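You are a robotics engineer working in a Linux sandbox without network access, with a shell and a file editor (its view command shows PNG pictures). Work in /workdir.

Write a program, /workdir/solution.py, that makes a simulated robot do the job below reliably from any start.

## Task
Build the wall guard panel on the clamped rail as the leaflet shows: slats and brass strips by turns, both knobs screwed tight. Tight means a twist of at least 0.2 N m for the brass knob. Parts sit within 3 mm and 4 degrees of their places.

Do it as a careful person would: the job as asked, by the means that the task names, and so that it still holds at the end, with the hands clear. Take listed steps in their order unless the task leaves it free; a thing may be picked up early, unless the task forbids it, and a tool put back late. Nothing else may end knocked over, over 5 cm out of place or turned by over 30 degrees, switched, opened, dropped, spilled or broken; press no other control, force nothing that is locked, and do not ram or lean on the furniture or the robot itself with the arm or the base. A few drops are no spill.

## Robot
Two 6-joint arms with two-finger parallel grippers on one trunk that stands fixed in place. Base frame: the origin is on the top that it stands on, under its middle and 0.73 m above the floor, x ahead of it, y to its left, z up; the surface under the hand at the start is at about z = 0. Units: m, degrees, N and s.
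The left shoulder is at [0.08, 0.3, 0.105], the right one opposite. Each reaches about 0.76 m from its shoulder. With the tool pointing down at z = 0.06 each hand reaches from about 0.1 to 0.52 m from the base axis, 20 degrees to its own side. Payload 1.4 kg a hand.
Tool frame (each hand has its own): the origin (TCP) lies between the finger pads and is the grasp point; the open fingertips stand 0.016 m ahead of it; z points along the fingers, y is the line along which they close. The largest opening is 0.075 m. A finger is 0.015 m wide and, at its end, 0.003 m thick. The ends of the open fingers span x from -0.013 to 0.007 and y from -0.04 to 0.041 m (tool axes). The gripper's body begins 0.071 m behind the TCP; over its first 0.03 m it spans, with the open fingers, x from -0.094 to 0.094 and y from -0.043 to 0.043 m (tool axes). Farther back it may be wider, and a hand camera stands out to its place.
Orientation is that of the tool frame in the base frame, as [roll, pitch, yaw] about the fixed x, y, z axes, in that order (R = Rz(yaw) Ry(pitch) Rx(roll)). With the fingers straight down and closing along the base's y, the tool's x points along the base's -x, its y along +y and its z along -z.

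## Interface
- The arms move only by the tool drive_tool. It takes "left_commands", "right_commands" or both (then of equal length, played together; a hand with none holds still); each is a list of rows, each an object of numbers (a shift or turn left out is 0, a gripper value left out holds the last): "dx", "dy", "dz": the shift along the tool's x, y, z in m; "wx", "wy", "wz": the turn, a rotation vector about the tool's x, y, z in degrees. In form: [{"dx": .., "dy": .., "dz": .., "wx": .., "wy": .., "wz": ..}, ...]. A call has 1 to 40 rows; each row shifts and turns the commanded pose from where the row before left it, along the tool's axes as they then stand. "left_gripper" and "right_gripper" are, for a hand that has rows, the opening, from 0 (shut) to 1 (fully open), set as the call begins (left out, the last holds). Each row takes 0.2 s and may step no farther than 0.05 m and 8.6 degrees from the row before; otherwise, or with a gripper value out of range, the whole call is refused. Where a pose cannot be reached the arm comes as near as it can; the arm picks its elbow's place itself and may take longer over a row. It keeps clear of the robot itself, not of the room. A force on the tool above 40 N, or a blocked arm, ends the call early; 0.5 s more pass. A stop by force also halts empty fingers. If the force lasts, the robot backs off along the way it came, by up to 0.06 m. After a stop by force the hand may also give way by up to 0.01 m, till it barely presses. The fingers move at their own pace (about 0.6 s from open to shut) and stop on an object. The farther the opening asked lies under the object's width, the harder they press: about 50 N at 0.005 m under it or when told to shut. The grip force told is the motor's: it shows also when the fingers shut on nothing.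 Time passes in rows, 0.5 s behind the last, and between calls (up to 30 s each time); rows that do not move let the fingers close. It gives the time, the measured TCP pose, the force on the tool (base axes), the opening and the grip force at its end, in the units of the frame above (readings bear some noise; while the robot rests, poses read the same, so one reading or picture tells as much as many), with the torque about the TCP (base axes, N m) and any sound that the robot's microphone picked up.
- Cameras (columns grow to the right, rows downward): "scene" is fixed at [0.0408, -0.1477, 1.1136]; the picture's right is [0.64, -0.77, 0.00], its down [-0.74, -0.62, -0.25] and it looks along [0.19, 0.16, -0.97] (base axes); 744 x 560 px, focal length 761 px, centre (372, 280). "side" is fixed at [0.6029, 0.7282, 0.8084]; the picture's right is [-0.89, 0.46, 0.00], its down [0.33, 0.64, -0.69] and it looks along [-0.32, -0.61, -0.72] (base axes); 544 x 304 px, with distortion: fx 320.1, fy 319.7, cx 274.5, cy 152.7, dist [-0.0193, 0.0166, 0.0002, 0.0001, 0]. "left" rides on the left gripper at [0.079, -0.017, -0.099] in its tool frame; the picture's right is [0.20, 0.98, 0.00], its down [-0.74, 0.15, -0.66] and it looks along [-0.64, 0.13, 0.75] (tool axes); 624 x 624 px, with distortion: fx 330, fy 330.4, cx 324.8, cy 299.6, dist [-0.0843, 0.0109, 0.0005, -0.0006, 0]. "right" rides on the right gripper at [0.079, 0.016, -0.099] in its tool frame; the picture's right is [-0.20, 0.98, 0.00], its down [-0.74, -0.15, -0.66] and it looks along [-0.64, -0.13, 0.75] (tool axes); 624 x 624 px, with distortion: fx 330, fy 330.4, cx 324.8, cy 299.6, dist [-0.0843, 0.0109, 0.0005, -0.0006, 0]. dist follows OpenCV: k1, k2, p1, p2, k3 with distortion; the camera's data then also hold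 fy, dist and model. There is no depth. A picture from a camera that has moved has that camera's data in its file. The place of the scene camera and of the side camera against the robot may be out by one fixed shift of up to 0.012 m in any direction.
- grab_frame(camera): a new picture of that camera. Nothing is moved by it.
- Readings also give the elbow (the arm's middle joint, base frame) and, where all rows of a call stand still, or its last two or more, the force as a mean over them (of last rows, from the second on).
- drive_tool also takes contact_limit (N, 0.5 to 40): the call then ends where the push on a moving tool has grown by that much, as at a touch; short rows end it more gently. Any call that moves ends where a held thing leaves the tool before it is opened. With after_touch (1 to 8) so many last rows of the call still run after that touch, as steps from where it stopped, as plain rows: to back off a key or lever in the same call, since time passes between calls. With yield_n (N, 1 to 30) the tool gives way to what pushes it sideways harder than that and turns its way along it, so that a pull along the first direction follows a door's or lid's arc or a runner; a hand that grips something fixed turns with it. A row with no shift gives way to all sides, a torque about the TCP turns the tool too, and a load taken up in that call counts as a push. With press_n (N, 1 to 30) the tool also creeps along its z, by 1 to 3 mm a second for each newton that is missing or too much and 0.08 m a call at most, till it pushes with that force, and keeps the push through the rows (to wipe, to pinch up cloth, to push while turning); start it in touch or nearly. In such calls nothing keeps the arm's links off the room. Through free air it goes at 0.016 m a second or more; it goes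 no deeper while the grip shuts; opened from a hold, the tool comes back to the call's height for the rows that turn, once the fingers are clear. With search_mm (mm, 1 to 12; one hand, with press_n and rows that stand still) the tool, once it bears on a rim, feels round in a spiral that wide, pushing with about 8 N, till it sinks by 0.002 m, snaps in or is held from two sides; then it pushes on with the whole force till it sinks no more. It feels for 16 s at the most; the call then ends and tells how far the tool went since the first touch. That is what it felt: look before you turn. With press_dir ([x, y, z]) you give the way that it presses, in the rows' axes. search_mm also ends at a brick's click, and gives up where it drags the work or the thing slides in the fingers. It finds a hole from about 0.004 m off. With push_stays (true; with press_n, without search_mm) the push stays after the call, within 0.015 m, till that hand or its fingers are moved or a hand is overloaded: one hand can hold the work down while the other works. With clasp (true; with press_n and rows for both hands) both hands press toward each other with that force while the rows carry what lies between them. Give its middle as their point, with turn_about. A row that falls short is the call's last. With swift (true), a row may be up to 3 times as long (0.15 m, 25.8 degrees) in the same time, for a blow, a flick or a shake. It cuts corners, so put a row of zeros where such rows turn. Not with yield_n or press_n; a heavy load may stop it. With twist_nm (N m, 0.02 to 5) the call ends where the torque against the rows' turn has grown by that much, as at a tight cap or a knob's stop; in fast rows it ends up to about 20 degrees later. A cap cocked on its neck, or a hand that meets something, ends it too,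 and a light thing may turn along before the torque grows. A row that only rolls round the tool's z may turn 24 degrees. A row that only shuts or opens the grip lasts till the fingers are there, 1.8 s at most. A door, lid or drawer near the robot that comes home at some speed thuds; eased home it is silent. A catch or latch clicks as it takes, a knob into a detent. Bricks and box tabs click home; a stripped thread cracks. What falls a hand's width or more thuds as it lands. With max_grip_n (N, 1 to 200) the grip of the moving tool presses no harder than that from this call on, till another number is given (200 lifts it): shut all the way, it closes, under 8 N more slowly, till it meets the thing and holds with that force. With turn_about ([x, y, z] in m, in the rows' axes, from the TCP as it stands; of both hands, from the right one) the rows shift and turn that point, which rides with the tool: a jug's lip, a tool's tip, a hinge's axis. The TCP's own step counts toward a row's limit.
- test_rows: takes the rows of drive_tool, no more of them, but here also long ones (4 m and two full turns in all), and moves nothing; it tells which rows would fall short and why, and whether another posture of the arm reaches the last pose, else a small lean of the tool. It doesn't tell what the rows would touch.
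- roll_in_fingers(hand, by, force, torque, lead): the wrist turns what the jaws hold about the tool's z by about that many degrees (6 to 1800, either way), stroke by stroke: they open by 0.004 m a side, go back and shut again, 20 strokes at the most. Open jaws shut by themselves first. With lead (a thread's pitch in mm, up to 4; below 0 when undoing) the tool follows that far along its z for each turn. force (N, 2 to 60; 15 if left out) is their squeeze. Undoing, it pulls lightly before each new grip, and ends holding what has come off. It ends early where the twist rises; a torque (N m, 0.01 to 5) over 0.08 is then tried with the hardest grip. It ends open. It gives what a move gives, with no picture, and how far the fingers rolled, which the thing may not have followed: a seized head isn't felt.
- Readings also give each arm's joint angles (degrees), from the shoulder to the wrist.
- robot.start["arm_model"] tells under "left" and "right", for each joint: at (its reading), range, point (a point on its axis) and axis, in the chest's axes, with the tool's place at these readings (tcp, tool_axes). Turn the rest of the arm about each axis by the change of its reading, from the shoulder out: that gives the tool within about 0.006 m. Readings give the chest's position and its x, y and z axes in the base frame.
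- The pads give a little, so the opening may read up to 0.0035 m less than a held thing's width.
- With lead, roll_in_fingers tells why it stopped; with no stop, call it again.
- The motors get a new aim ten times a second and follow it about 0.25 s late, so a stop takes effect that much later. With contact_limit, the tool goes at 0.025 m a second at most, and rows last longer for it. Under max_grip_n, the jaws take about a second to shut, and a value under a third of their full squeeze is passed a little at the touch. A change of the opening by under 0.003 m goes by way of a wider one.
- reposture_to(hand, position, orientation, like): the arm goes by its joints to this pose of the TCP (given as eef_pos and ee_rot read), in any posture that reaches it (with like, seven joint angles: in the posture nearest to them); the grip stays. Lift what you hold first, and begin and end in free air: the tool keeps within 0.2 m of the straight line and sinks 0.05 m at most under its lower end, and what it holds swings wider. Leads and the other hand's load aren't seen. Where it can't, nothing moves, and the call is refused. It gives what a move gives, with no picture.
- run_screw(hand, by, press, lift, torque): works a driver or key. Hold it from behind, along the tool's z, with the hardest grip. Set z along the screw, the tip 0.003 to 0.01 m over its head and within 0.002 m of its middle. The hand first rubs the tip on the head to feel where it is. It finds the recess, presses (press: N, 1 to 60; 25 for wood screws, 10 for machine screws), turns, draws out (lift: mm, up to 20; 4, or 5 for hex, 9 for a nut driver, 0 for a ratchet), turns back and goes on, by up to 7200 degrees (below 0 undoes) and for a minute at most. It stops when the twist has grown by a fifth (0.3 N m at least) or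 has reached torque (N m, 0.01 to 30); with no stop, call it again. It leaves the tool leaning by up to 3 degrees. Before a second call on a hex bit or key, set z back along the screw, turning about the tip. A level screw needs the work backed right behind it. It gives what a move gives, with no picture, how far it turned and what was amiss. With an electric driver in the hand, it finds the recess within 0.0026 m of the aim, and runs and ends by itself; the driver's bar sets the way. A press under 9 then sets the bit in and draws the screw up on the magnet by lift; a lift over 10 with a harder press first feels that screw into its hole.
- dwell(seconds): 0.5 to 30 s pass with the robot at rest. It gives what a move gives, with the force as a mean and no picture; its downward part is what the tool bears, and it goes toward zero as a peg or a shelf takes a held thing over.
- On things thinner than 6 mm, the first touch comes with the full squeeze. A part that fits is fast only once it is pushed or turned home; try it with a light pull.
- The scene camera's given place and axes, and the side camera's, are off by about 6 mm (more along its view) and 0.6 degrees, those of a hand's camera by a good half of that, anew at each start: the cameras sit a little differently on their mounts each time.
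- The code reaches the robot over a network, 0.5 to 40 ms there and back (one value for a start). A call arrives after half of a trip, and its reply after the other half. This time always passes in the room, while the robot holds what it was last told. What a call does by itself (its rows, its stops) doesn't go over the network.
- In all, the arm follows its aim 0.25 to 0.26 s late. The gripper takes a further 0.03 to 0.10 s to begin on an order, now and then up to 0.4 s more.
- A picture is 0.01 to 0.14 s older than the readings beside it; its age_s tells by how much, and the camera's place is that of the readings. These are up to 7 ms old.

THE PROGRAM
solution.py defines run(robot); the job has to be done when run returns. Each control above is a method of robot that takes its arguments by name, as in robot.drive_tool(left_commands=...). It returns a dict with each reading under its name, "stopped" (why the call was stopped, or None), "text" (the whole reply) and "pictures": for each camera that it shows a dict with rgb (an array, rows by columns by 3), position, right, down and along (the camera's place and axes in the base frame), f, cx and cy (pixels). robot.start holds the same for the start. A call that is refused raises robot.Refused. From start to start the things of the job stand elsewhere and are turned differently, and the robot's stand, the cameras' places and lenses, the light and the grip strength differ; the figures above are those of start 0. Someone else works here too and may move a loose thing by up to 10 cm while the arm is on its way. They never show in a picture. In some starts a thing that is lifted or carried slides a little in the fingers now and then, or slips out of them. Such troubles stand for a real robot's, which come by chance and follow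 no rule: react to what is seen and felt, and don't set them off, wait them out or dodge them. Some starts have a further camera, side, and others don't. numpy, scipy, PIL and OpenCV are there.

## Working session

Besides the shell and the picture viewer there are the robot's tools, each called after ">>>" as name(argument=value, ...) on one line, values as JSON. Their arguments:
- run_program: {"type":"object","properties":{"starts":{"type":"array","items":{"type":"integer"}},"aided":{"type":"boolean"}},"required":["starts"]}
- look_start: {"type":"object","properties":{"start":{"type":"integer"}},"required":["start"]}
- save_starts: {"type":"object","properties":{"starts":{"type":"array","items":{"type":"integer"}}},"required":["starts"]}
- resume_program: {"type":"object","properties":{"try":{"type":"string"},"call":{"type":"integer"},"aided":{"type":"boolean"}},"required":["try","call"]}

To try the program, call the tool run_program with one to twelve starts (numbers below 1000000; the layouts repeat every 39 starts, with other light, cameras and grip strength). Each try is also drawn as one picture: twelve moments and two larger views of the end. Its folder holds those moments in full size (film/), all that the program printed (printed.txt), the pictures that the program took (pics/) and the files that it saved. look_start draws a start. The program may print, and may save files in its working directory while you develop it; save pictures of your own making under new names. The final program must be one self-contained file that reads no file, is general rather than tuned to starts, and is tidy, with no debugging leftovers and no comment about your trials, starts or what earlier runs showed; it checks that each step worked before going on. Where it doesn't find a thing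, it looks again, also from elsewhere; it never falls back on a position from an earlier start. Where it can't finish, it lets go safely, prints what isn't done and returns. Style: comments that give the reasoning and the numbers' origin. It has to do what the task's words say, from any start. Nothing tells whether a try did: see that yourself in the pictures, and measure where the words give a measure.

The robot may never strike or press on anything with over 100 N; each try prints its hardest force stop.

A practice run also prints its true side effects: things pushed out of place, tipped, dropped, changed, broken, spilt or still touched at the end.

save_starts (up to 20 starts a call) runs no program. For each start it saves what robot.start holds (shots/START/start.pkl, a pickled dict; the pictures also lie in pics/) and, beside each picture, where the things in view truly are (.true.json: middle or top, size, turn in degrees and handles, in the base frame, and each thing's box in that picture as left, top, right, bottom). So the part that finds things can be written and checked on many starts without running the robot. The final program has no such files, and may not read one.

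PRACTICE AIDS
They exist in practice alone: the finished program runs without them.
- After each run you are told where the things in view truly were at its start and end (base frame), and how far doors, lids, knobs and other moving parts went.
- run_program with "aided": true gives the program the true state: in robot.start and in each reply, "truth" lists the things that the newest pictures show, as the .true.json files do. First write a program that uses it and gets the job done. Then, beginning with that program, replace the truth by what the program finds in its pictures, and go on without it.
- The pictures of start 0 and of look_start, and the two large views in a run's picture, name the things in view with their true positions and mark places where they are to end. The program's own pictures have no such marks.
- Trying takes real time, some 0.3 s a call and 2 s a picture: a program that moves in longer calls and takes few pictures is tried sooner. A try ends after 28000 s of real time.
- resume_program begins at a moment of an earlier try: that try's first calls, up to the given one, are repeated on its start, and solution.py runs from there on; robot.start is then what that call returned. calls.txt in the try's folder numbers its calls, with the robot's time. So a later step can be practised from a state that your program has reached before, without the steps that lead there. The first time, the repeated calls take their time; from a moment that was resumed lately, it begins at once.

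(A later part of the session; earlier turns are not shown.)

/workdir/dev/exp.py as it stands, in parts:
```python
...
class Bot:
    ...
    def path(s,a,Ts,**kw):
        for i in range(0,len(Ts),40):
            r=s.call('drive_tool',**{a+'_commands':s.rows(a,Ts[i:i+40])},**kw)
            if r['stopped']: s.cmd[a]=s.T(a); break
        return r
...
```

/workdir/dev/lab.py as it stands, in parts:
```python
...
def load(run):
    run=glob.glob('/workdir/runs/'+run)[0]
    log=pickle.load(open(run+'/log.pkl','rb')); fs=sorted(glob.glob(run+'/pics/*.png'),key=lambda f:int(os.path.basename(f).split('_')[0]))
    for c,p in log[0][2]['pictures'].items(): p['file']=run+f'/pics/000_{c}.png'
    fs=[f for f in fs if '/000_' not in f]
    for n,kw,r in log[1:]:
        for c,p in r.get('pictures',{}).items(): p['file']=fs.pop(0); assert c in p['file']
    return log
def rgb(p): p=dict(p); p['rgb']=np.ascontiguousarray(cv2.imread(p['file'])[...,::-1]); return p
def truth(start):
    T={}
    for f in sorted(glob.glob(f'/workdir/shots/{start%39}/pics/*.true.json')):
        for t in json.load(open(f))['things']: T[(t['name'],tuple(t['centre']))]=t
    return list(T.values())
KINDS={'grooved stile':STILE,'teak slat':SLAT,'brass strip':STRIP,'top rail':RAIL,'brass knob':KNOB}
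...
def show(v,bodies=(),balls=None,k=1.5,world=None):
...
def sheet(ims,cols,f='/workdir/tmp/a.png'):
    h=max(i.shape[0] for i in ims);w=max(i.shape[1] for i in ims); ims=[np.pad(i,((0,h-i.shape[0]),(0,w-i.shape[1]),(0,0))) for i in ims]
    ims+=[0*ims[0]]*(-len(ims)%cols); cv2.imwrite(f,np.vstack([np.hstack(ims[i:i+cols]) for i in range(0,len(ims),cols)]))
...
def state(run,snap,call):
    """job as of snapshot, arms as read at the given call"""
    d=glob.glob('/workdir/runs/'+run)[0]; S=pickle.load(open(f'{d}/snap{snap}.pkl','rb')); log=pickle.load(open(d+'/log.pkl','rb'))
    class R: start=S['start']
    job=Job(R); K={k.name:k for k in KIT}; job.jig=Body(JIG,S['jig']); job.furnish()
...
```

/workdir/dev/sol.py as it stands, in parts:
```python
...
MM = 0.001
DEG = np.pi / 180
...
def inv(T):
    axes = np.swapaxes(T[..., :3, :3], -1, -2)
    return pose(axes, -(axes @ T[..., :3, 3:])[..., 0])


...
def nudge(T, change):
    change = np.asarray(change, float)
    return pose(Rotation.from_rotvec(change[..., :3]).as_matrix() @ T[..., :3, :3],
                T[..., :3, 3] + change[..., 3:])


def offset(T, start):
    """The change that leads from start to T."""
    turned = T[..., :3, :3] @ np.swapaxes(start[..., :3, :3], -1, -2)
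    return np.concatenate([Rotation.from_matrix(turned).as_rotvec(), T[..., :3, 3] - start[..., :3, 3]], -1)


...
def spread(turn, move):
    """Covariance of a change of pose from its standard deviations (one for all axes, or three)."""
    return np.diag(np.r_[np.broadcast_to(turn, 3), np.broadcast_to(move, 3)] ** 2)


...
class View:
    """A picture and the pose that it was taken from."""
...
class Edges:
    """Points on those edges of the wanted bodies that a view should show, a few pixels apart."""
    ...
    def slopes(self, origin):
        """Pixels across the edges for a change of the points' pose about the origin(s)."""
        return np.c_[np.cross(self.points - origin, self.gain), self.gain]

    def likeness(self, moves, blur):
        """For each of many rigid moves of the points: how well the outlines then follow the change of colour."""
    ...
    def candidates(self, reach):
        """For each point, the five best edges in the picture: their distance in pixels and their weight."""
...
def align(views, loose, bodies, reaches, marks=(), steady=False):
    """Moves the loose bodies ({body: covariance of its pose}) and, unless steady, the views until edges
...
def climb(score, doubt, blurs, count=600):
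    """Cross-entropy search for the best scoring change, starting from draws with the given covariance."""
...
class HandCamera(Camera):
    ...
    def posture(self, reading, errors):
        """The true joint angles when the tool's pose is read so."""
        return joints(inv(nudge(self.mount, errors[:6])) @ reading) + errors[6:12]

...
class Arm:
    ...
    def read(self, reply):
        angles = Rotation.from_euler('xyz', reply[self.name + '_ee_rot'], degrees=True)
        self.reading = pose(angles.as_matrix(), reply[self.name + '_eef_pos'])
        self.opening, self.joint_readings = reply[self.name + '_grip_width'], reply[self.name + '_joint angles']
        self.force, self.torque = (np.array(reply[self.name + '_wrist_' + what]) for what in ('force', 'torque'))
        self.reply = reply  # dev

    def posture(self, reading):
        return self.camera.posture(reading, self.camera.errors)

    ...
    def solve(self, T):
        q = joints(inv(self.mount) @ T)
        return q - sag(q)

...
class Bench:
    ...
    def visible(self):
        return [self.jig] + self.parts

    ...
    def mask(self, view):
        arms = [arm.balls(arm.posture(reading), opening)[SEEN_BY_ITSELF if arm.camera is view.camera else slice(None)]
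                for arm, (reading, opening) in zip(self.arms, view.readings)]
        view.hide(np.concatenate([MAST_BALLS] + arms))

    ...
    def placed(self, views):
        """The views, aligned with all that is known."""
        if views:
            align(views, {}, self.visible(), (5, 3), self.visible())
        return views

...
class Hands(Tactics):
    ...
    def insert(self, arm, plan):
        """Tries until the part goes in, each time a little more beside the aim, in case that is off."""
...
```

```bash
cd /workdir; python - <<'E'
import sys; sys.path.insert(0,'dev')
from lab import *
for t in truth(46):
    if t['name'] in KINDS: print(t['name'],t['centre'],t['yaw'],t['tilt'])
for sn in (53,214,273,442):
    S=pickle.load(open(f'runs/022_start46/snap{sn}.pkl','rb'))
    print(sn,[(n[:7],(T[:3,3]/MM).round().astype(int).tolist(),round(np.arctan2(T[1,0],T[0,0])/DEG)) for n,T,b,st in S['parts'] if n=='brass strip'])
    print({k:np.r_[e[:3]/DEG,e[3:6]/MM,e[6:15]/DEG,e[15:]/MM].round(1) for k,(e,d) in S['cams'].items() if k=='right'})
E
cat src/30_vision.py
```

```text
grooved stile [0.221, 0.19, 0.076] -151.0 0
grooved stile [0.474, -0.083, 0.032] 73.0 103
teak slat [0.43, 0.381, 0.005] 166.0 90
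brass strip [0.429, -0.196, 0.006] -5.0 0
teak slat [0.405, 0.302, 0.015] 0.0 0
brass strip [0.405, -0.258, 0.012] 0.0 0
teak slat [0.405, 0.265, 0.015] 0.0 0
brass strip [0.405, -0.295, 0.012] 0.0 0
teak slat [0.401, 0.158, 0.009] -4.0 0
brass strip [0.478, -0.412, 0.006] 2.0 0
teak slat [0.405, 0.191, 0.015] 0.0 0
brass strip [0.415, -0.358, 0.012] 7.0 0
top rail [0.144, -0.009, 0.009] -115.0 0
brass knob [0.306, 0.0, 0.016] 91.0 0
brass knob [0.31, -0.045, 0.016] 90.0 0
53 [('brass s', [428, -196, 5], 175), ('brass s', [477, -412, 7], -178), ('brass s', [414, -359, 11], 8), ('brass s', [404, -258, 11], 0), ('brass s', [404, -296, 11], 0)]
{'right': array([  0. ,   0.5,  -0.2, -42.5,   9.5,  12. ,   0.1,   0.4,  -1.3,  11.3,  -1.7,  -1.8,  -0.4,  -0.4,  -0.1,   5.3,   0.5,  -2.6])}
214 [('brass s', [428, -196, 5], 175), ('brass s', [477, -412, 7], -178), ('brass s', [414, -359, 11], 8), ('brass s', [404, -258, 11], 0), ('brass s', [404, -296, 11], 0)]
{'right': array([  0.2,   0.5,  -0.2, -42.5,  10.1,  10.1,   0.1,   0.2,  -0.7,  10.9,  -1.8,  -1.8,  -0.4,  -0.4,  -0.1,   5.7,   0.3,  -3. ])}
273 [('brass s', [428, -196, 5], 175), ('brass s', [404, -259, 11], 0), ('brass s', [404, -296, 10], 0), ('brass s', [404, -258, 11], -180), ('brass s', [404, -258, 12], -180)]
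{'right': array([  0.2,   0.5,  -0.2, -42.5,  10.1,  10.1,   0.1,   0.2,  -0.7,  10.9,  -1.8,  -1.8,  -0.4,  -0.4,  -0.1,   5.7,   0.3,  -3. ])}
442 [('brass s', [262, 32, 6], -89), ('brass s', [404, -259, 11], 0), ('brass s', [404, -296, 10], 0), ('brass s', [404, -258, 11], -180), ('brass s', [423, -14, 48], -89)]
{'right': array([  0.1,   0.4,  -0.2, -41. ,  10.2,   8.3,   0.1,   0.2,  -0.3,  10.3,  -1.7,  -1.7,  -0.4,  -0.4,  -0.1,   6.3,   0.3,  -2.8])}


# --------------------------------------------------------------------------------------- vision

def camera_pose(picture):
    axes = np.array([picture['right'], picture['down'], picture['along']]).T
    return pose(Rotation.from_matrix(axes).as_matrix(), picture['position'])


class Camera:
    """A fixed camera. Its errors (here: of its pose) are learnt from the pictures."""

    def __init__(self, name, picture):
        self.name, self.given = name, camera_pose(picture)
        self.errors = np.zeros(6)
        self.doubt = spread(0.8 * DEG, 12 * MM)     # the data sheet's 0.6 degrees, 6 and 12 mm

    def scatter(self, slopes):
        """Covariance of a picture's pose about what a perfect calibration would say."""
        return spread(0.01 * DEG, 0.1 * MM)

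    def locate(self, given, errors):
        """Where the camera truly is when its place is given so."""
        return nudge(given, errors)


class View:
    """A picture and the pose that it was taken from."""

    def __init__(self, camera, picture, robot_balls=None):
        self.camera, self.rgb, self.given = camera, picture['rgb'], camera_pose(picture)
        self.size = np.array(self.rgb.shape[1::-1])
        self.focal = np.array([picture['f'], picture.get('fy', picture['f'])])
        self.centre = np.array([picture['cx'], picture['cy']]) - 0.5
        self.dist = np.array(picture.get('dist', np.zeros(5)), float)
        self.predict()
        self.T = self.expected
        self.hide(robot_balls)

    def predict(self):
        """The pose that the calibration expects, and how it depends on the camera's errors."""
        errors = self.camera.errors
        self.expected = self.camera.locate(self.given, errors)
        self.slopes = np.array([offset(self.camera.locate(self.given, errors + step), self.expected)
                                for step in 1e-5 * np.eye(len(errors))]).T / 1e-5

    def hide(self, balls):
        """Depth map (at a quarter of the size) of the robot, which is given as balls x, y, z, radius."""
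        self.robot_depth = np.full(self.size[::-1] // 4 + 1, 9, 'f4')
        if balls is None:
            return
        centres = apply(inv(self.T), balls[:, :3])
        first = unit(np.cross(centres, [0.3, 1, 0]))
        second = unit(np.cross(centres, first))
        angles = np.linspace(0, 2 * np.pi, 10, endpoint=False)[:, None, None]
        rims = centres + (balls[:, 3:] + MM) * 1.05 * (np.cos(angles) * first + np.sin(angles) * second)
        outlines = np.clip(self.pixel(rims) / 4, -999, 999).astype(np.int32)
        for k in np.argsort(-centres[:, 2]):
            if centres[k, 2] > max(0.02, 0.5 * norm(centres[k]) - balls[k, 3]) and rims[:, k, 2].min() > 0:
                cv2.fillConvexPoly(self.robot_depth, outlines[:, k].copy(), centres[k, 2])

    def pixel(self, points):
        """Pixels of points in the camera's frame."""
        xy = points[..., :2] / np.maximum(points[..., 2:], MM)
        x, y, (k1, k2, p1, p2) = xy[..., 0], xy[..., 1], self.dist[:4]
        r2 = np.minimum(x * x + y * y, 3)
        skew = np.stack([2 * p1 * x * y + p2 * (r2 + 2 * x * x), p1 * (r2 + 2 * y * y) + 2 * p2 * x * y], -1)
        return (xy * (1 + k1 * r2 + k2 * r2 * r2)[..., None] + skew) * self.focal + self.centre

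    def shows(self, points):
        """Pixels of points in the camera's frame, and which are in the picture and not behind the robot."""
        pixels = self.pixel(points)
        inner = np.clip(pixels, 3, self.size - 4)
        cell = inner.astype(int) // 4
        depth = points[..., 2]
        return pixels, (inner == pixels).all(-1) & (depth > 0.02) & (depth < self.robot_depth[cell[..., 1], cell[..., 0]])


def cast(view, bodies, xy):
    """Follows rays (x/z, y/z) to the bodies or the table: depth, material, normal and body (-1: table)."""
    rays = np.c_[xy, np.ones(len(xy))]
    depth = view.T[2, 3] / np.maximum(-rays @ view.T[2, :3], 0.01)
    material, owner = np.full(len(rays), PLAIN), np.full(len(rays), -1)
    normal = np.tile([0, 0, 1.0], (len(rays), 1))

    def passing(among, corners):
        if corners[:, 2].min() < 5 * MM:
            return among if corners[:, 2].max() > 5 * MM else among[:0]
        flat, x, y = corners[:, :2] / corners[:, 2:], xy[among, 0], xy[among, 1]
        low, high = flat.min(0), flat.max(0)
        return among[(x > low[0]) & (x < high[0]) & (y > low[1]) & (y < high[1])]

    for k, body in enumerate(bodies):
        seen = inv(view.T) @ body.T
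        near, eye = passing(np.arange(len(rays)), apply(seen, body.kind.corners)), inv(seen)
        for piece in body.kind.pieces if len(near) else ():
            i = passing(near, apply(seen, piece.corners))
            if len(i):
                reach, facing = piece.hit(eye[:3, 3], rays[i] @ seen[:3, :3])
                first = reach < depth[i]
                i = i[first]
                depth[i], material[i], owner[i] = reach[first], piece.material, k
                normal[i] = facing[first] @ body.T[:3, :3].T
    return depth, material, normal, owner


class Edges:
    """Points on those edges of the wanted bodies that a view should show, a few pixels apart."""

    def __init__(self, view, wanted, bodies, spacing=4):
        to_camera, eye = inv(view.T), view.T[None, :3, 3]
        lines, owner = [], []
        for body in wanted:
            origin = apply(inv(body.T), eye)[0]
            lines.append(apply(to_camera @ body.T, np.concatenate([p.outline(origin) for p in body.kind.pieces])))
            owner.append(np.full(len(lines[-1]), bodies.index(body)))
        lines, owner = np.concatenate(lines), np.concatenate(owner)

        depth = np.maximum(lines[..., 2], 0.03)
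        length = norm(np.diff(lines[..., :2] / depth[..., None], axis=1)[:, 0]) * view.focal[0]
        count = np.where(length > 1.5, np.clip(np.round(length / spacing), 1, 200), 0).astype(int)
        line = np.repeat(np.arange(len(lines)), count)
        share = (np.arange(len(line)) - (np.cumsum(count) - count)[line] + 0.5) / count[line]
        share = share * depth[line, 0] / (share * depth[line, 0] + (1 - share) * depth[line, 1])
        along = lines[line, 1] - lines[line, 0]
        points = lines[line, 0] + share[:, None] * along
        pixels, shown = view.shows(points)
        points, along, pixels, owner = points[shown], along[shown], pixels[shown], owner[line[shown]]

        # A ray to either side tells whether the edge is hidden, and what differs across it.
        xy = points[:, :2] / points[:, 2:]
        aside = unit((along[:, :2] - xy * along[:, 2:])[:, ::-1] * [-1, 1]) * 0.8 / view.focal[0]
        depth, material, normal, met = (a.reshape(2, len(xy), *a.shape[1:])
                                        for a in cast(view, bodies, np.r_[xy - aside, xy + aside]))
        slack = 0.5 * MM + 4 * points[:, 2] / view.focal[0]
        keep = (depth.min(0) > points[:, 2] - slack) & ((met == owner) & (np.abs(depth - points[:, 2]) < slack)).any(0)
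        keep &= ((material[0] != material[1]) | ((normal[0] * normal[1]).sum(1) < 0.8) | (met[0] != met[1])
                 | (np.abs(depth[0] - depth[1]) > 2 * slack))
        points, along = points[keep], along[keep]

        self.view, self.owner, self.pixels = view, owner[keep], pixels[keep]
        self.points = apply(view.T, points)
        self.warmer = np.sign(WARMTH[material[1]] - WARMTH[material[0]])[keep]    # the more coloured side
        self.across = unit((view.pixel(points + 1e-3 * along) - self.pixels)[:, ::-1] * [-1, 1])
        self.gain = np.stack([((view.pixel(points + step) - self.pixels) * self.across).sum(1)
                              for step in 1e-5 * np.eye(3)], 1) @ view.T[:3, :3].T / 1e-5

    def slopes(self, origin):
        """Pixels across the edges for a change of the points' pose about the origin(s)."""
        return np.c_[np.cross(self.points - origin, self.gain), self.gain]

    def likeness(self, moves, blur):
        """For each of many rigid moves of the points: how well the outlines then follow the change of colour."""
        colour = cv2.resize(self.view.rgb, None, fx=0.5, fy=0.5, interpolation=cv2.INTER_AREA).astype('f4')
        tint = cv2.GaussianBlur((colour[..., 0] - colour[..., 2]) / (colour.mean(2) + 12), (0, 0), blur / 2)
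        rise = np.dstack([cv2.Sobel(tint, -1, 1, 0), cv2.Sobel(tint, -1, 0, 1)]) * blur / 4
        used = self.warmer != 0
        if not used.any():
            return np.zeros(len(moves))
        spots = self.view.pixel(apply(inv(self.view.T) @ moves, self.points[used])) / 2 - 0.25
        rise = cv2.remap(rise, np.clip(spots, -9, 9999).astype('f4'), None, cv2.INTER_LINEAR)
        return np.tanh((rise * self.across[used]).sum(-1) * self.warmer[used] * 3).sum(1)

    def strength(self, reach):
        """How much the picture looks like these edges, at every half pixel up to reach to both sides."""
        image = cv2.GaussianBlur(self.view.rgb.astype('f4'), (0, 0), 0.7)
        steps = np.arange(-reach - 1, reach + 1.1, 0.5)
        spots = (self.pixels[:, None] + steps[:, None] * self.across[:, None]).astype('f4')
        along = (1.5 * self.across[:, None, ::-1] * [1, -1]).astype('f4')
        colour = sum(cv2.remap(image, spots + k * along, None, cv2.INTER_LINEAR, borderMode=cv2.BORDER_REPLICATE)
                     for k in (-1, 0, 1)) / 3
        red, green, blue = colour[..., 0], colour[..., 1], colour[..., 2]
        light = (red + green + blue) / 3 + 12        # the 12 keeps the grain of dark places down
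        level = cv2.blur(light, (9, 1))[:, 2:-2]
        bright, warm, hue, tint = (a[:, 4:] - a[:, :-4] for a in
                                   (light, red - blue, green - (red + blue) / 2, (red - blue) / light))
        coloured = warm ** 2 + 2 * hue ** 2
        # An outline against the table must get warmer towards the part; a shadow's edge does not.
        outline = np.sqrt(bright ** 2 / 4 + coloured) * np.clip(self.warmer[:, None] * tint / 0.08, 0, 1)
        return np.where(self.warmer[:, None] != 0, outline, 0.8 * np.sqrt(bright ** 2 + coloured)) / level

    def candidates(self, reach):
        """For each point, the five best edges in the picture: their distance in pixels and their weight."""
        if not len(self.pixels):
            return np.zeros((0, 5)), np.zeros((0, 5))
        strength = self.strength(reach)
        before, here, after = strength[:, :-2], strength[:, 1:-1], strength[:, 2:]
        peak = (here > before) & (here >= after) & (here > 0.035)
        place = (np.arange(1, strength.shape[1] - 1) / 2 - reach
                 + peak * (before - after) / 4 / np.minimum(before - 2 * here + after, -1e-6))
        weight = peak * here / (here + 0.12) * np.sqrt(here / (strength.max(1, keepdims=True) + 1e-6))
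        best = np.argsort(-weight, 1)[:, :5]
        return np.take_along_axis(place, best, 1), np.take_along_axis(weight, best, 1)


def views_doubt(views):
    """Joint covariance of the views' poses: views of one camera share its calibration errors."""
    shared = np.block([[a.slopes @ a.camera.doubt @ b.slopes.T if a.camera is b.camera else np.zeros((6, 6))
                        for b in views] for a in views])
    return shared + linalg.block_diag(*[view.camera.scatter(view.slopes) for view in views])


def align(views, loose, bodies, reaches, marks=(), steady=False):
    """Moves the loose bodies ({body: covariance of its pose}) and, unless steady, the views until edges
    and pictures agree. Marks are bodies that stay put and help to place the views. Each round looks
    so many pixels to both sides. Returns the covariance of the result, views first."""
    moving = list(views) + list(loose)
    anchors = np.array([view.T if steady else view.expected for view in views] + [body.T for body in loose])
    prior = linalg.block_diag(1e12 * np.eye(6 * len(views)) if steady else np.linalg.inv(views_doubt(views)),
                              *[np.linalg.inv(doubt) for doubt in loose.values()])
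    slots = np.array([moving.index(body) if body in loose else -1 for body in bodies])
    origins = np.array([body.T[:3, 3] for body in bodies])
    for reach in reaches:
        values, columns, found = [], [], []
        for k, view in enumerate(views):
            edges = Edges(view, list(loose) + list(marks), bodies)
            slot = slots[edges.owner, None]
            values.append(np.c_[-edges.slopes(view.T[:3, 3]), edges.slopes(origins[edges.owner]) * (slot >= 0)])
            columns.append(np.c_[np.full_like(slot, 6 * k) + np.arange(6), 6 * np.maximum(slot, 0) + np.arange(6)])
            found.append(edges.candidates(reach))
        place, weight = (np.concatenate(a) for a in zip(*found))
        slopes = sparse.csr_matrix((np.concatenate(values).ravel(), np.concatenate(columns).ravel(),
                                    12 * np.arange(len(place) + 1)), (len(place), len(prior)))
        moved, change = offset(np.array([m.T for m in moving]), anchors).ravel(), np.zeros(len(prior))
        # Each point is drawn to its candidates by how near they are, with a pull that narrows step by step.
        for width in np.geomspace(0.45 * reach, max(0.5, 0.1 * reach), 8):
            miss = place - (slopes @ change)[:, None]
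            pull = weight * np.exp(-0.5 * (miss / width) ** 2)
            scale = 1 / (pull.sum(1) + 0.2) / (1 + width ** 2) / 3      # neighbours err alike: a third each
            normal = prior + (slopes.T @ sparse.diags(scale * pull.sum(1)) @ slopes).toarray()
            change += np.linalg.solve(normal, slopes.T @ (scale * (pull * miss).sum(1)) - prior @ (moved + change))
        for thing, step in zip(moving, change.reshape(-1, 6)):
            thing.T = nudge(thing.T, step)
    return np.linalg.inv(normal)


def learn(views, left_over=None):
    """Puts the aligned views' departure from their expected poses down to the cameras' errors. Given the
    covariance that the alignment left over, the calibration also becomes that much surer."""
    doubt = views_doubt(views)
    surprise = np.concatenate([offset(view.T, view.expected) for view in views])
    for camera in {view.camera for view in views}:
        slopes = np.concatenate([view.slopes if view.camera is camera else np.zeros((6, len(camera.errors)))
                                 for view in views])
        gain = np.linalg.solve(doubt, slopes @ camera.doubt).T
        camera.errors = camera.errors + gain @ surprise
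        if left_over is not None:
            camera.doubt = camera.doubt - gain @ (doubt - left_over[:len(doubt), :len(doubt)]) @ gain.T
    for view in views:
        view.predict()


def climb(score, doubt, blurs, count=600):
    """Cross-entropy search for the best scoring change, starting from draws with the given covariance."""
    best = np.zeros(len(doubt))
    for blur in blurs:
        draws = RANDOM.multivariate_normal(best, doubt, count, method='cholesky')
        elite = draws[np.argsort(-score(draws, blur))[:count // 12]]
        best, doubt = elite.mean(0), 0.8 * np.cov(elite.T) + 0.3 * doubt
    return best


def find_jig(views):
    """Tries the clamped rail all over the part of the table that both arms reach."""
    jig = Body(JIG, shift(0.38, -0.04))
    edges = [Edges(view, [jig], [jig], spacing=8) for view in views]
    places = grid(np.arange(0.25, 0.52, 0.006), np.arange(-0.26, 0.22, 0.006), np.array([-4, 0, 4]) * DEG)
    poses = shift(places[:, 0], places[:, 1]) @ spin('z', places[:, 2])
    scores = np.concatenate([sum(e.likeness(some @ inv(jig.T), 3) for e in edges) for some in np.array_split(poses, 10)])
    jig.T = poses[scores.argmax()]
    return jig


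def aim_roughly(views, jig):
    """Brings the views of one uncalibrated camera near enough to their true poses for align to take over.
    All of them share the same few errors, so a chance match in one of them does not win."""
    edges = [Edges(view, [jig], [jig], spacing=10) for view in views]
    doubt = views[0].camera.doubt.copy()
    doubt[3:5, 3:5] += np.eye(2) * (10 * MM) ** 2        # the rail's place is as yet only roughly known

    def score(errors, blur):
        return sum(e.likeness(e.view.T @ inv(nudge(e.view.expected, errors @ e.view.slopes.T)), blur) for e in edges)

    errors = climb(score, doubt, np.geomspace(9, 2.5, 12))
    for view in views:
        view.T = nudge(view.expected, view.slopes @ errors)
```

View /workdir/runs/022_start46/n0221_take.jpg

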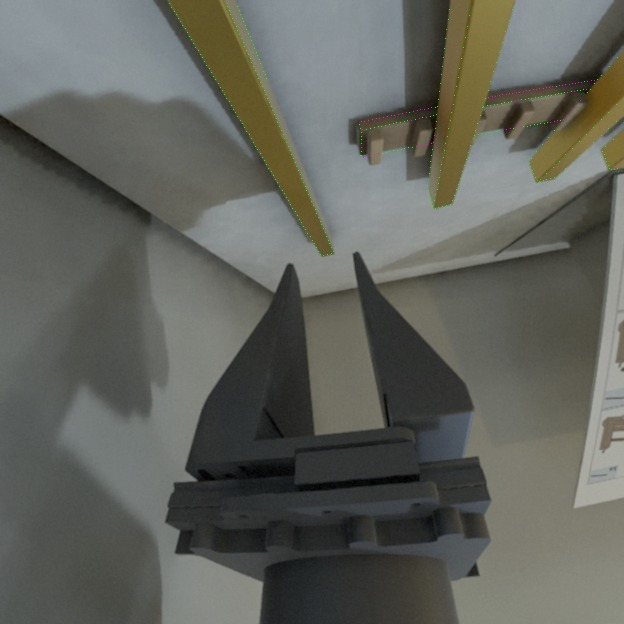

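```bash
cd /workdir; cat tmp/b1.py; cat > tmp/c46.py <<'E'
import sys; sys.path.insert(0,'/workdir/dev')
from lab import *
run,snap,a,b=sys.argv[1],int(sys.argv[2]),int(sys.argv[3]),int(sys.argv[4])
job,log=state(run,snap,a); log=load(run)
V=[]
for i,(f,kw,r) in enumerate(log[:b+1]):
    if 'left_eef_pos' in r:
        for arm in job.arms: arm.read(r)
    if i>=a and f=='grab_frame':
        (name,p),=r['pictures'].items()
        cam={c.name:c for c in job.fixed+[x.camera for x in job.arms]}[name]
        v=View(cam,rgb(p)); v.readings=[(x.reading,x.opening) for x in job.arms]; job.mask(v); v.call=i; V.append(v)
job.placed(V)
B=job.visible()
def agr(v):
    e=Edges(v,B,B); pl,w=e.candidates(3); return np.minimum((w*np.exp(-.5*pl**2)).max(1,initial=0)/.2,1).mean() if len(pl) else 0,len(pl)
for v in V:
    d=offset(v.T,v.expected); q=v.camera.posture(v.given@inv(v.camera.seat),v.camera.errors)/DEG if hasattr(v.camera,'seat') else ''
    print(v.call,v.camera.name,np.r_[d[:3]/DEG,d[3:]/MM].round(1),'%.2f/%d'%agr(v),np.round(q) if len(q) else '')
pickle.dump([(v.call,v.T) for v in V],open('/tmp/vv.pkl','wb'))
if len(sys.argv)>5: sheet([show(v,B,k=1) for v in V if v.call in map(int,sys.argv[5].split(','))],3)
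E
python tmp/c46.py 022_start46 53 1 53; python tmp/c46.py 022_start46 214 222 273
```

```text
"""offline begin() on a recorded survey"""
import sys; sys.path.insert(0,'/workdir/dev')
from lab import *
np.set_printoptions(precision=1,suppress=True,linewidth=220)
sol.note=lambda t,*a:print(t,*a) if t=='rail' else None
def replay(run,first=1,count=26,job=None):
    log=load(run)
    class R:
        start=dict(log[0][2]); Refused=ValueError
    if job is None:
        R.start['pictures']={c:rgb(p) for c,p in R.start['pictures'].items()}; job=Job(R)
        for a in job.arms: a.follow=lambda *a,**k:None
    def survey():
        V=[]; cams={c.name:c for c in job.fixed+[a.camera for a in job.arms]}
        for i,(n,kw,r) in enumerate(log):
            if 'left_eef_pos' in r:
                for a in job.arms: a.read(r)
            for c,p in r.get('pictures',{}).items():
                if i>=first and len(V)<count-2+len(job.fixed):
                    R.grab_frame=staticmethod(lambda camera:{'pictures':{c:rgb(p)}}); job.robot=R; V.append(job.picture(cams[c]))
        return V
    job.survey=survey; job.look_closer=lambda spots:[]
    return job
if __name__=='__main__':
  for s in map(int,sys.argv[1:]):
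    t0=time.process_time(); job=replay(f'007_start{s}',count=24); V=[]; sv=job.survey
    job.survey=lambda:(V.extend(sv()),V)[1]; job.begin()
    res=np.array([offset(v.T,v.expected) for v in V[2:]]); G=shift(*FX[s])@inv(job.jig.T); B=tbodies(s); err=[]
    for p in job.parts:
        d=[(G@p.T)[:3,3]-b.T[:3,3] for b in B if b.kind is p.kind]
        if d and min(map(norm,d))<.01: err.append(min(d,key=norm))
    print(s,len(job.parts),'gauge',offset(job.jig.T,shift(*FX[s]))[2:5]/[DEG,MM,MM],'res',np.sqrt((res**2).mean(0))/[DEG,DEG,DEG,MM,MM,MM]*[10,10,10,1,1,1],'parts',np.abs(err).max(0)/MM,'knobs',[(((G@p.T)[2,3]*1000).round(1).item(),round(np.arccos(p.T[2,2])/DEG)) for p in job.loose(KNOB)],[(p.all[:2],max(p.all[2:])) for p in job.loose(KNOB)],f't{time.process_time()-t0:.0f}')

    S=dict(jig=job.jig.T,parts=[(p.kind.name,p.T,p.built,p.staged) for p in job.parts],cams={c.name:(c.errors,c.doubt) for c in job.fixed+[a.camera for a in job.arms]})
    pickle.dump(S,open(f'/workdir/tmp/begin{s}.pkl','wb'))Traceback (most recent call last):
  File "/workdir/tmp/c46.py", line 4, in <module>
    job,log=state(run,snap,a); log=load(run)
            ~~~~~^^^^^^^^^^^^
  File "/workdir/dev/lab.py", line 90, in state
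    job=Job(R); K={k.name:k for k in KIT}; job.jig=Body(JIG,S['jig']); job.furnish()
  File "/workdir/dev/sol.py", line 2202, in __init__
    self.troubles = Setback, robot.Refused, ValueError, IndexError
                             ^^^^^^^^^^^^^
AttributeError: type object 'R' has no attribute 'Refused'
Traceback (most recent call last):
  File "/workdir/tmp/c46.py", line 4, in <module>
    job,log=state(run,snap,a); log=load(run)
            ~~~~~^^^^^^^^^^^^
  File "/workdir/dev/lab.py", line 90, in state
    job=Job(R); K={k.name:k for k in KIT}; job.jig=Body(JIG,S['jig']); job.furnish()
  File "/workdir/dev/sol.py", line 2202, in __init__
    self.troubles = Setback, robot.Refused, ValueError, IndexError
                             ^^^^^^^^^^^^^
AttributeError: type object 'R' has no attribute 'Refused'
```

```bash
cd /workdir; sed -i "s/    class R: start=S\['start'\]/    class R: start=S['start']; Refused=ValueError/" dev/lab.py; python tmp/c46.py 022_start46 53 1 53; python tmp/c46.py 022_start46 214 222 273
```

```text
3 scene [ 0.   0.   0.   0.5 -0.1  0.2] 0.97/1559 
4 side [ 0.  -0.  -0.  -0.  -0.   0.3] 0.94/1076 
6 left [-0.1 -0.1  0.1 -0.   0.   0.3] 0.89/2487 [-22. -41. 101.  82.  10. -17.]
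8 left [ 0.1 -0.  -0.2 -0.4 -0.1 -0.2] 0.90/1897 [-16. -45. 109.  80.  22. -77.]
10 left [ 0.  -0.  -0.  -0.1  0.1  0.1] 0.95/1027 [   8.  -30.   83.   79.   -1. -104.]
12 left [ 0.  -0.  -0.  -0.  -0.1  0.2] 0.87/655 [  7. -18.  71.  81.  -9. -93.]
14 left [-0.  -0.1  0.2  0.5  1.   0.1] 0.89/1908 [ -5.  29.  56.  80.  50. -87.]
16 left [ 0.1 -0.   0.1  0.8  0.2 -0.3] 0.89/2252 [-48.  11.  64.  83.  10. -91.]
18 left [-0.   0.  -0.1 -0.4 -0.3 -0.2] 0.96/1277 [-43. -10.  89.  71. -40. -88.]
20 left [-0.   0.  -0.  -0.3 -0.3  0.3] 0.90/1287 [ -6. -14. 110.  15.  55. 112.]
22 left [-0.   0.   0.  -0.   0.1 -0. ] 0.91/1921 [-47.  -4.  83.  82. -23.  95.]
24 left [-0.  -0.  -0.1 -0.2 -0.5  0. ] 0.87/1165 [-41. -11. 103.  83. -57. 110.]
26 left [-0.  -0.1 -0.  -0.1 -0.1  0.2] 0.93/693 [-25. -32. 115.  75. -53.  65.]
28 left [-0.   0.2  0.1  0.1  0.  -0.6] 0.92/805 [ -2. -36.  92.  77.  -2.   1.]
30 right [ 0.1 -0.1 -0.3  0.9 -0.2 -0.1] 0.92/2171 [ 10. -36. 102.  87. -20.   8.]
32 right [ 0.2  0.1 -0.4  1.3 -0.3 -0. ] 0.93/1886 [  5. -38. 109.  87. -30.  68.]
34 right [ 0.1  0.1  0.3 -0.7  1.4  0.1] 0.95/1177 [-11. -25.  84.  82.  -4. 102.]
36 right [ 0.2  0.1  0.1 -0.4  1.1  0.2] 0.98/957 [ -9. -13.  72.  84.   5.  92.]
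38 right [-0.1 -0.1 -0.1 -0.2 -0.2 -0.8] 0.90/1991 [  3.  43.  37.  93. -53.  85.]
41 right [-0.   0.1 -0.2  0.9  0.5  0.4] 0.90/2206 [ 42.  15.  62.  90. -15.  87.]
43 right [-0.2 -0.   0.2 -0.1  0.1  0.1] 0.93/1386 [36. -7. 89. 72. 34. 80.]
45 right [-0.1  0.2  0.3 -0.5  1.1 -1.1] 0.95/1109 [   4.   -6.  104.   23.  -60. -113.]
47 right [ 0.1 -0.  -0.   0.6 -0.1  0.1] 0.95/1980 [  40.   -1.   82.   87.   18. -102.]
49 right [-0.1 -0.1  0.  -0.3 -0.6  1.3] 0.95/1375 [  34.   -8.  104.   79.   53. -120.]
51 right [-0.1 -0.1  0.   0.1 -0.3  0.2] 0.94/594 [ 17. -29. 116.  70.  47. -77.]
53 right [-0.2  0.   0.1 -0.2 -0.2 -0.2] 0.89/1316 [ -4. -31.  93.  80.  -5.  -5.]
225 scene [-0.  -0.  -0.  -0.2  0.4 -0.2] 0.96/1593 
226 side [-0.   0.  -0.   0.6  0.1 -0.5] 0.93/957 
228 left [-0.  -0.   0.1  0.2 -0.3  0.4] 0.88/2222 [-21. -41. 101.  81.  11. -19.]
230 left [ 0.1 -0.   0.1  0.5  0.1 -0. ] 0.92/1469 [-16. -45. 109.  80.  23. -80.]
232 left [ 0.1  0.  -0.1 -0.5 -0.7  0.1] 0.94/945 [  10.  -30.   83.   78.    1. -105.]
234 left [ 0.1 -0.  -0.  -0.2 -0.4  0.2] 0.90/598 [  7. -18.  71.  79.  -8. -95.]
236 left [ 0.1 -0.   0.2  0.6  0.4 -0.1] 0.93/1866 [ -4.  29.  58.  78.  51. -89.]
238 left [ 0.  -0.   0.1  0.8  0.6  0.3] 0.88/2184 [-48.  10.  65.  81.  11. -94.]
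240 left [-0.1  0.  -0.2 -0.5 -0.4  0.2] 0.95/1226 [-43. -10.  89.  70. -39. -90.]
242 left [-0.   0.1 -0.1 -0.6 -1.2  0.4] 0.92/1237 [ -6. -14. 110.  13.  56. 110.]
244 left [-0.  -0.   0.   0.1 -0.2  0.3] 0.91/1917 [-47.  -5.  84.  81. -22.  93.]
246 left [-0.   0.  -0.1 -0.2 -0.7  0.2] 0.86/1350 [-41. -11. 104.  83. -56. 107.]
248 left [-0.  -0.  -0.1  0.2 -0.8  0.3] 0.89/492 [-24. -33. 115.  74. -52.  63.]
250 left [-0.   0.3  0.  -0.1 -0.3 -0.5] 0.91/558 [ -0. -36.  92.  76.  -1.   0.]
252 right [-0.  -0.2  0.1  0.  -0.1  0.4] 0.25/2186 [ 22. -41. 101.  81. -10.  21.]
254 right [-0.1 -0.2  0.1 -0.7  0.3  0.4] 0.29/1527 [ 14. -45. 110.  79. -24.  78.]
256 right [-0.  -0.   0.  -0.1  0.7  0.3] 0.18/1163 [-11. -30.  83.  78.  -3. 103.]
258 right [ 0.   0.2  0.1 -0.4  1.1 -0.2] 0.96/903 [ -8. -19.  72.  79.   9.  95.]
260 right [-0.   0.1 -0.1 -0.7  0.6 -1.1] 0.93/1875 [  4.  29.  59.  77. -51.  89.]
262 right [ 0.  -0.  -0.1  0.7  0.6  0.7] 0.88/1958 [ 48.  11.  65.  82. -11.  94.]
264 right [-0.3 -0.2  0.4 -0.3  0.6  0.8] 0.93/1433 [ 43. -10.  89.  71.  39.  90.]
266 right [-0.1  0.1  0.3 -0.8  1.9 -0.1] 0.95/982 [   6.  -15.  111.   13.  -56. -109.]
268 right [ 0.  -0.1  0.   0.8  0.5  1.2] 0.93/1847 [ 47.  -5.  84.  81.  22. -93.]
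269 right [ 0.  -0.1  0.   0.8  0.5  1.2] 0.93/1848 [ 47.  -5.  84.  81.  22. -93.]
271 right [ 0.1 -0.2 -0.1  0.1  0.5  0.8] 0.40/610 [ 25. -33. 114.  75.  52. -62.]
273 right [-0.3  0.   0.1 -0.  -0.7  0.2] 0.88/646 [  0. -37.  92.  76.   0.  -0.]
```

```bash
cd /workdir; cat >> tmp/c46.py <<'E'
print('wide')
for v in V:
    if agr(v)[0]<.7:
        e=Edges(v,B,B,spacing=8); doubt=spread(1.5*DEG,6*MM)
        ch=climb(lambda d,blur:e.likeness(v.T@inv(nudge(v.T,d)),blur),doubt,np.geomspace(9,2.5,12)); ex=v.expected
        v.T=v.expected=nudge(v.T,ch); sc=v.camera.scatter; v.camera.scatter=lambda s:spread(1*DEG,5*MM)
        align([v],{},B,(8,5,3),B); v.expected=ex; v.camera.scatter=sc
        d=offset(v.T,v.expected); J=v.slopes[:,6:12]; W=np.diag([1/DEG/.1]*3+[1/MM]*3)
        dq=np.linalg.solve(J.T@W@W@J+np.eye(6)/(2*DEG)**2,J.T@W@W@d)
        print(v.call,np.r_[d[:3]/DEG,d[3:]/MM].round(1),'%.2f/%d'%agr(v),'dq',dq/DEG)
E
python tmp/c46.py 022_start46 214 250 273 252,254,256,271,258,273| tail -19; python tmp/calls.py 022_start46 251 273 | cut -c1-200
```

```text
250 left [-0.   0.3 -0.  -0.2 -0.  -0.7] 0.91/558 [ -0. -36.  92.  76.  -1.   0.]
252 right [-0.  -0.2  0.1  0.  -0.1  0.4] 0.25/2186 [ 22. -41. 101.  81. -10.  21.]
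254 right [-0.1 -0.2  0.1 -0.7  0.3  0.4] 0.29/1527 [ 14. -45. 110.  79. -24.  78.]
256 right [-0.  -0.   0.  -0.1  0.7  0.3] 0.18/1163 [-11. -30.  83.  78.  -3. 103.]
258 right [ 0.   0.2  0.1 -0.4  1.1 -0.2] 0.96/903 [ -8. -19.  72.  79.   9.  95.]
260 right [-0.   0.1 -0.1 -0.7  0.6 -1.1] 0.93/1875 [  4.  29.  59.  77. -51.  89.]
262 right [ 0.  -0.  -0.1  0.7  0.6  0.7] 0.88/1958 [ 48.  11.  65.  82. -11.  94.]
264 right [-0.3 -0.2  0.4 -0.3  0.6  0.8] 0.93/1433 [ 43. -10.  89.  71.  39.  90.]
266 right [-0.1  0.1  0.3 -0.8  1.9 -0.1] 0.95/982 [   6.  -15.  111.   13.  -56. -109.]
268 right [ 0.  -0.1  0.   0.8  0.5  1.2] 0.93/1847 [ 47.  -5.  84.  81.  22. -93.]
269 right [ 0.  -0.1  0.   0.8  0.5  1.2] 0.93/1848 [ 47.  -5.  84.  81.  22. -93.]
271 right [ 0.1 -0.2 -0.1  0.1  0.5  0.8] 0.40/610 [ 25. -33. 114.  75.  52. -62.]
273 right [-0.3  0.   0.1 -0.  -0.7  0.2] 0.88/646 [  0. -37.  92.  76.   0.  -0.]
wide
252 [ 1.  -2.6  5.1 -2.3 -4.4 -1.7] 0.93/2161 dq [ 1.62 -0.93  0.3  -1.67 -2.22 -2.71]
254 [ 2.3 -2.5 -0.7 -0.  -6.8  3.2] 0.94/1581 dq [-4.4  -1.31  0.6  -1.4  -3.43 -2.24]
256 [  0.5   0.2  -6.7  10.2 -24.3   3.8] 0.94/1085 dq [-6.67  0.58 -1.23  0.92 -0.27  0.4 ]
271 [-1.3 -1.1  0.6 -0.  -2.9  5.8] 0.91/627 dq [-0.54 -0.98 -0.11 -1.59  1.05 -2.77]
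251 517s drive r 10 q [ 46.5 -44.2  98.4  76.4  10.7  38.9] lag [-3.  -0.   0.3  0.1 -3.3 -3. ] p [ 174. -186.  302.] F [-1.   0.7  0.7] w25.8  
252 grab_frame {'camera': 'right'}
253 521s drive r 14 q [ 35.8 -50.  107.9  72.3  -6.2  95. ] lag [-0.7  0.  -0.2  0.5 -0.5 -0.2] p [ 166. -148.  308.] F [0.1 0.7 0.5] w25.8  
254 grab_frame {'camera': 'right'}
255 524s drive r 13 q [-11.  -33.4  80.1  75.3  -0.6 104.9] lag [ 0.8  0.  -0.2 -0.2  1.7  1.6] p [ 285. -299.  420.] F [-1.2 -2.7 -2. ] w25.8  
256 grab_frame {'camera': 'right'}
257 526s drive r 7 q [ -6.4 -22.6  70.1  75.2  11.8  98.2] lag [-0.4  0.4 -0.5  0.1 -0.3 -0.5] p [ 328. -321.  431.] F [-0.9  0.8 -0.9] w25.8  
258 grab_frame {'camera': 'right'}
259 530s drive r 16 q [  5.5  18.1  72.2  62.1 -48.3  93.6] lag [-0.1  0.3  0.1  0.2 -0.6 -0.5] p [ 464. -107.  281.] F [-0.7 -0.5 -0.9] w25.8  
260 grab_frame {'camera': 'right'}
261 533s drive r 15 q [ 53.9   7.3  66.4  72.2  -6.3 101.4] lag [ 0.3 -0.9  1.2 -0.5  0.4  0.1] p [252.  68. 304.] F [-0.4 -0.4 -0.9] w25.8  
262 grab_frame {'camera': 'right'}
263 536s drive r 12 q [ 51.3 -11.3  87.2  70.4  45.5 101.5] lag [-0.3 -0.7  0.7 -0.9  0.2 -0.4] p [ 330. -104.  303.] F [ 0.6 -0.6  0.6] w25.8  
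264 grab_frame {'camera': 'right'}
265 543s drive r 32 q [   9.   -22.8  115.4    5.8  -50.9 -106.5] lag [-0.4 -0.1 -0.2  0.7 -0.5 -0.9] p [ 416. -140.  379.] F [ 0.8 -0.7  0.3] w25.8  
266 grab_frame {'camera': 'right'}
267 547s drive r 15 q [ 54.7  -6.8  83.5  76.9  27.  -83.2] lag [ 0.2 -0.1 -0.2  0.5  0.4 -0. ] p [ 326. -122.  298.] F [-0.1 -0.4 -0.6] w25.8  
268 grab_frame {'camera': 'right'}
269 grab_frame {'camera': 'right'}
270 551s drive r 14 q [ 36.  -33.8 111.   85.8  58.5 -40.8] lag [-0.5 -0.4  0.6 -0.7  0.4 -0.9] p [ 238. -364.  297.] F [ 0.5 -1.1 -0.3] w25.8  
271 grab_frame {'camera': 'right'}
272 555s drive r 18 q [  9.4 -40.1  89.1  73.3  10.1   6.6] lag [-1.2 -0.  -0.2  0.1 -1.1 -0.6] p [ 235. -296.  348.] F [0.2 1.1 0.4] w25.8  
273 grab_frame {'camera': 'right'}
```

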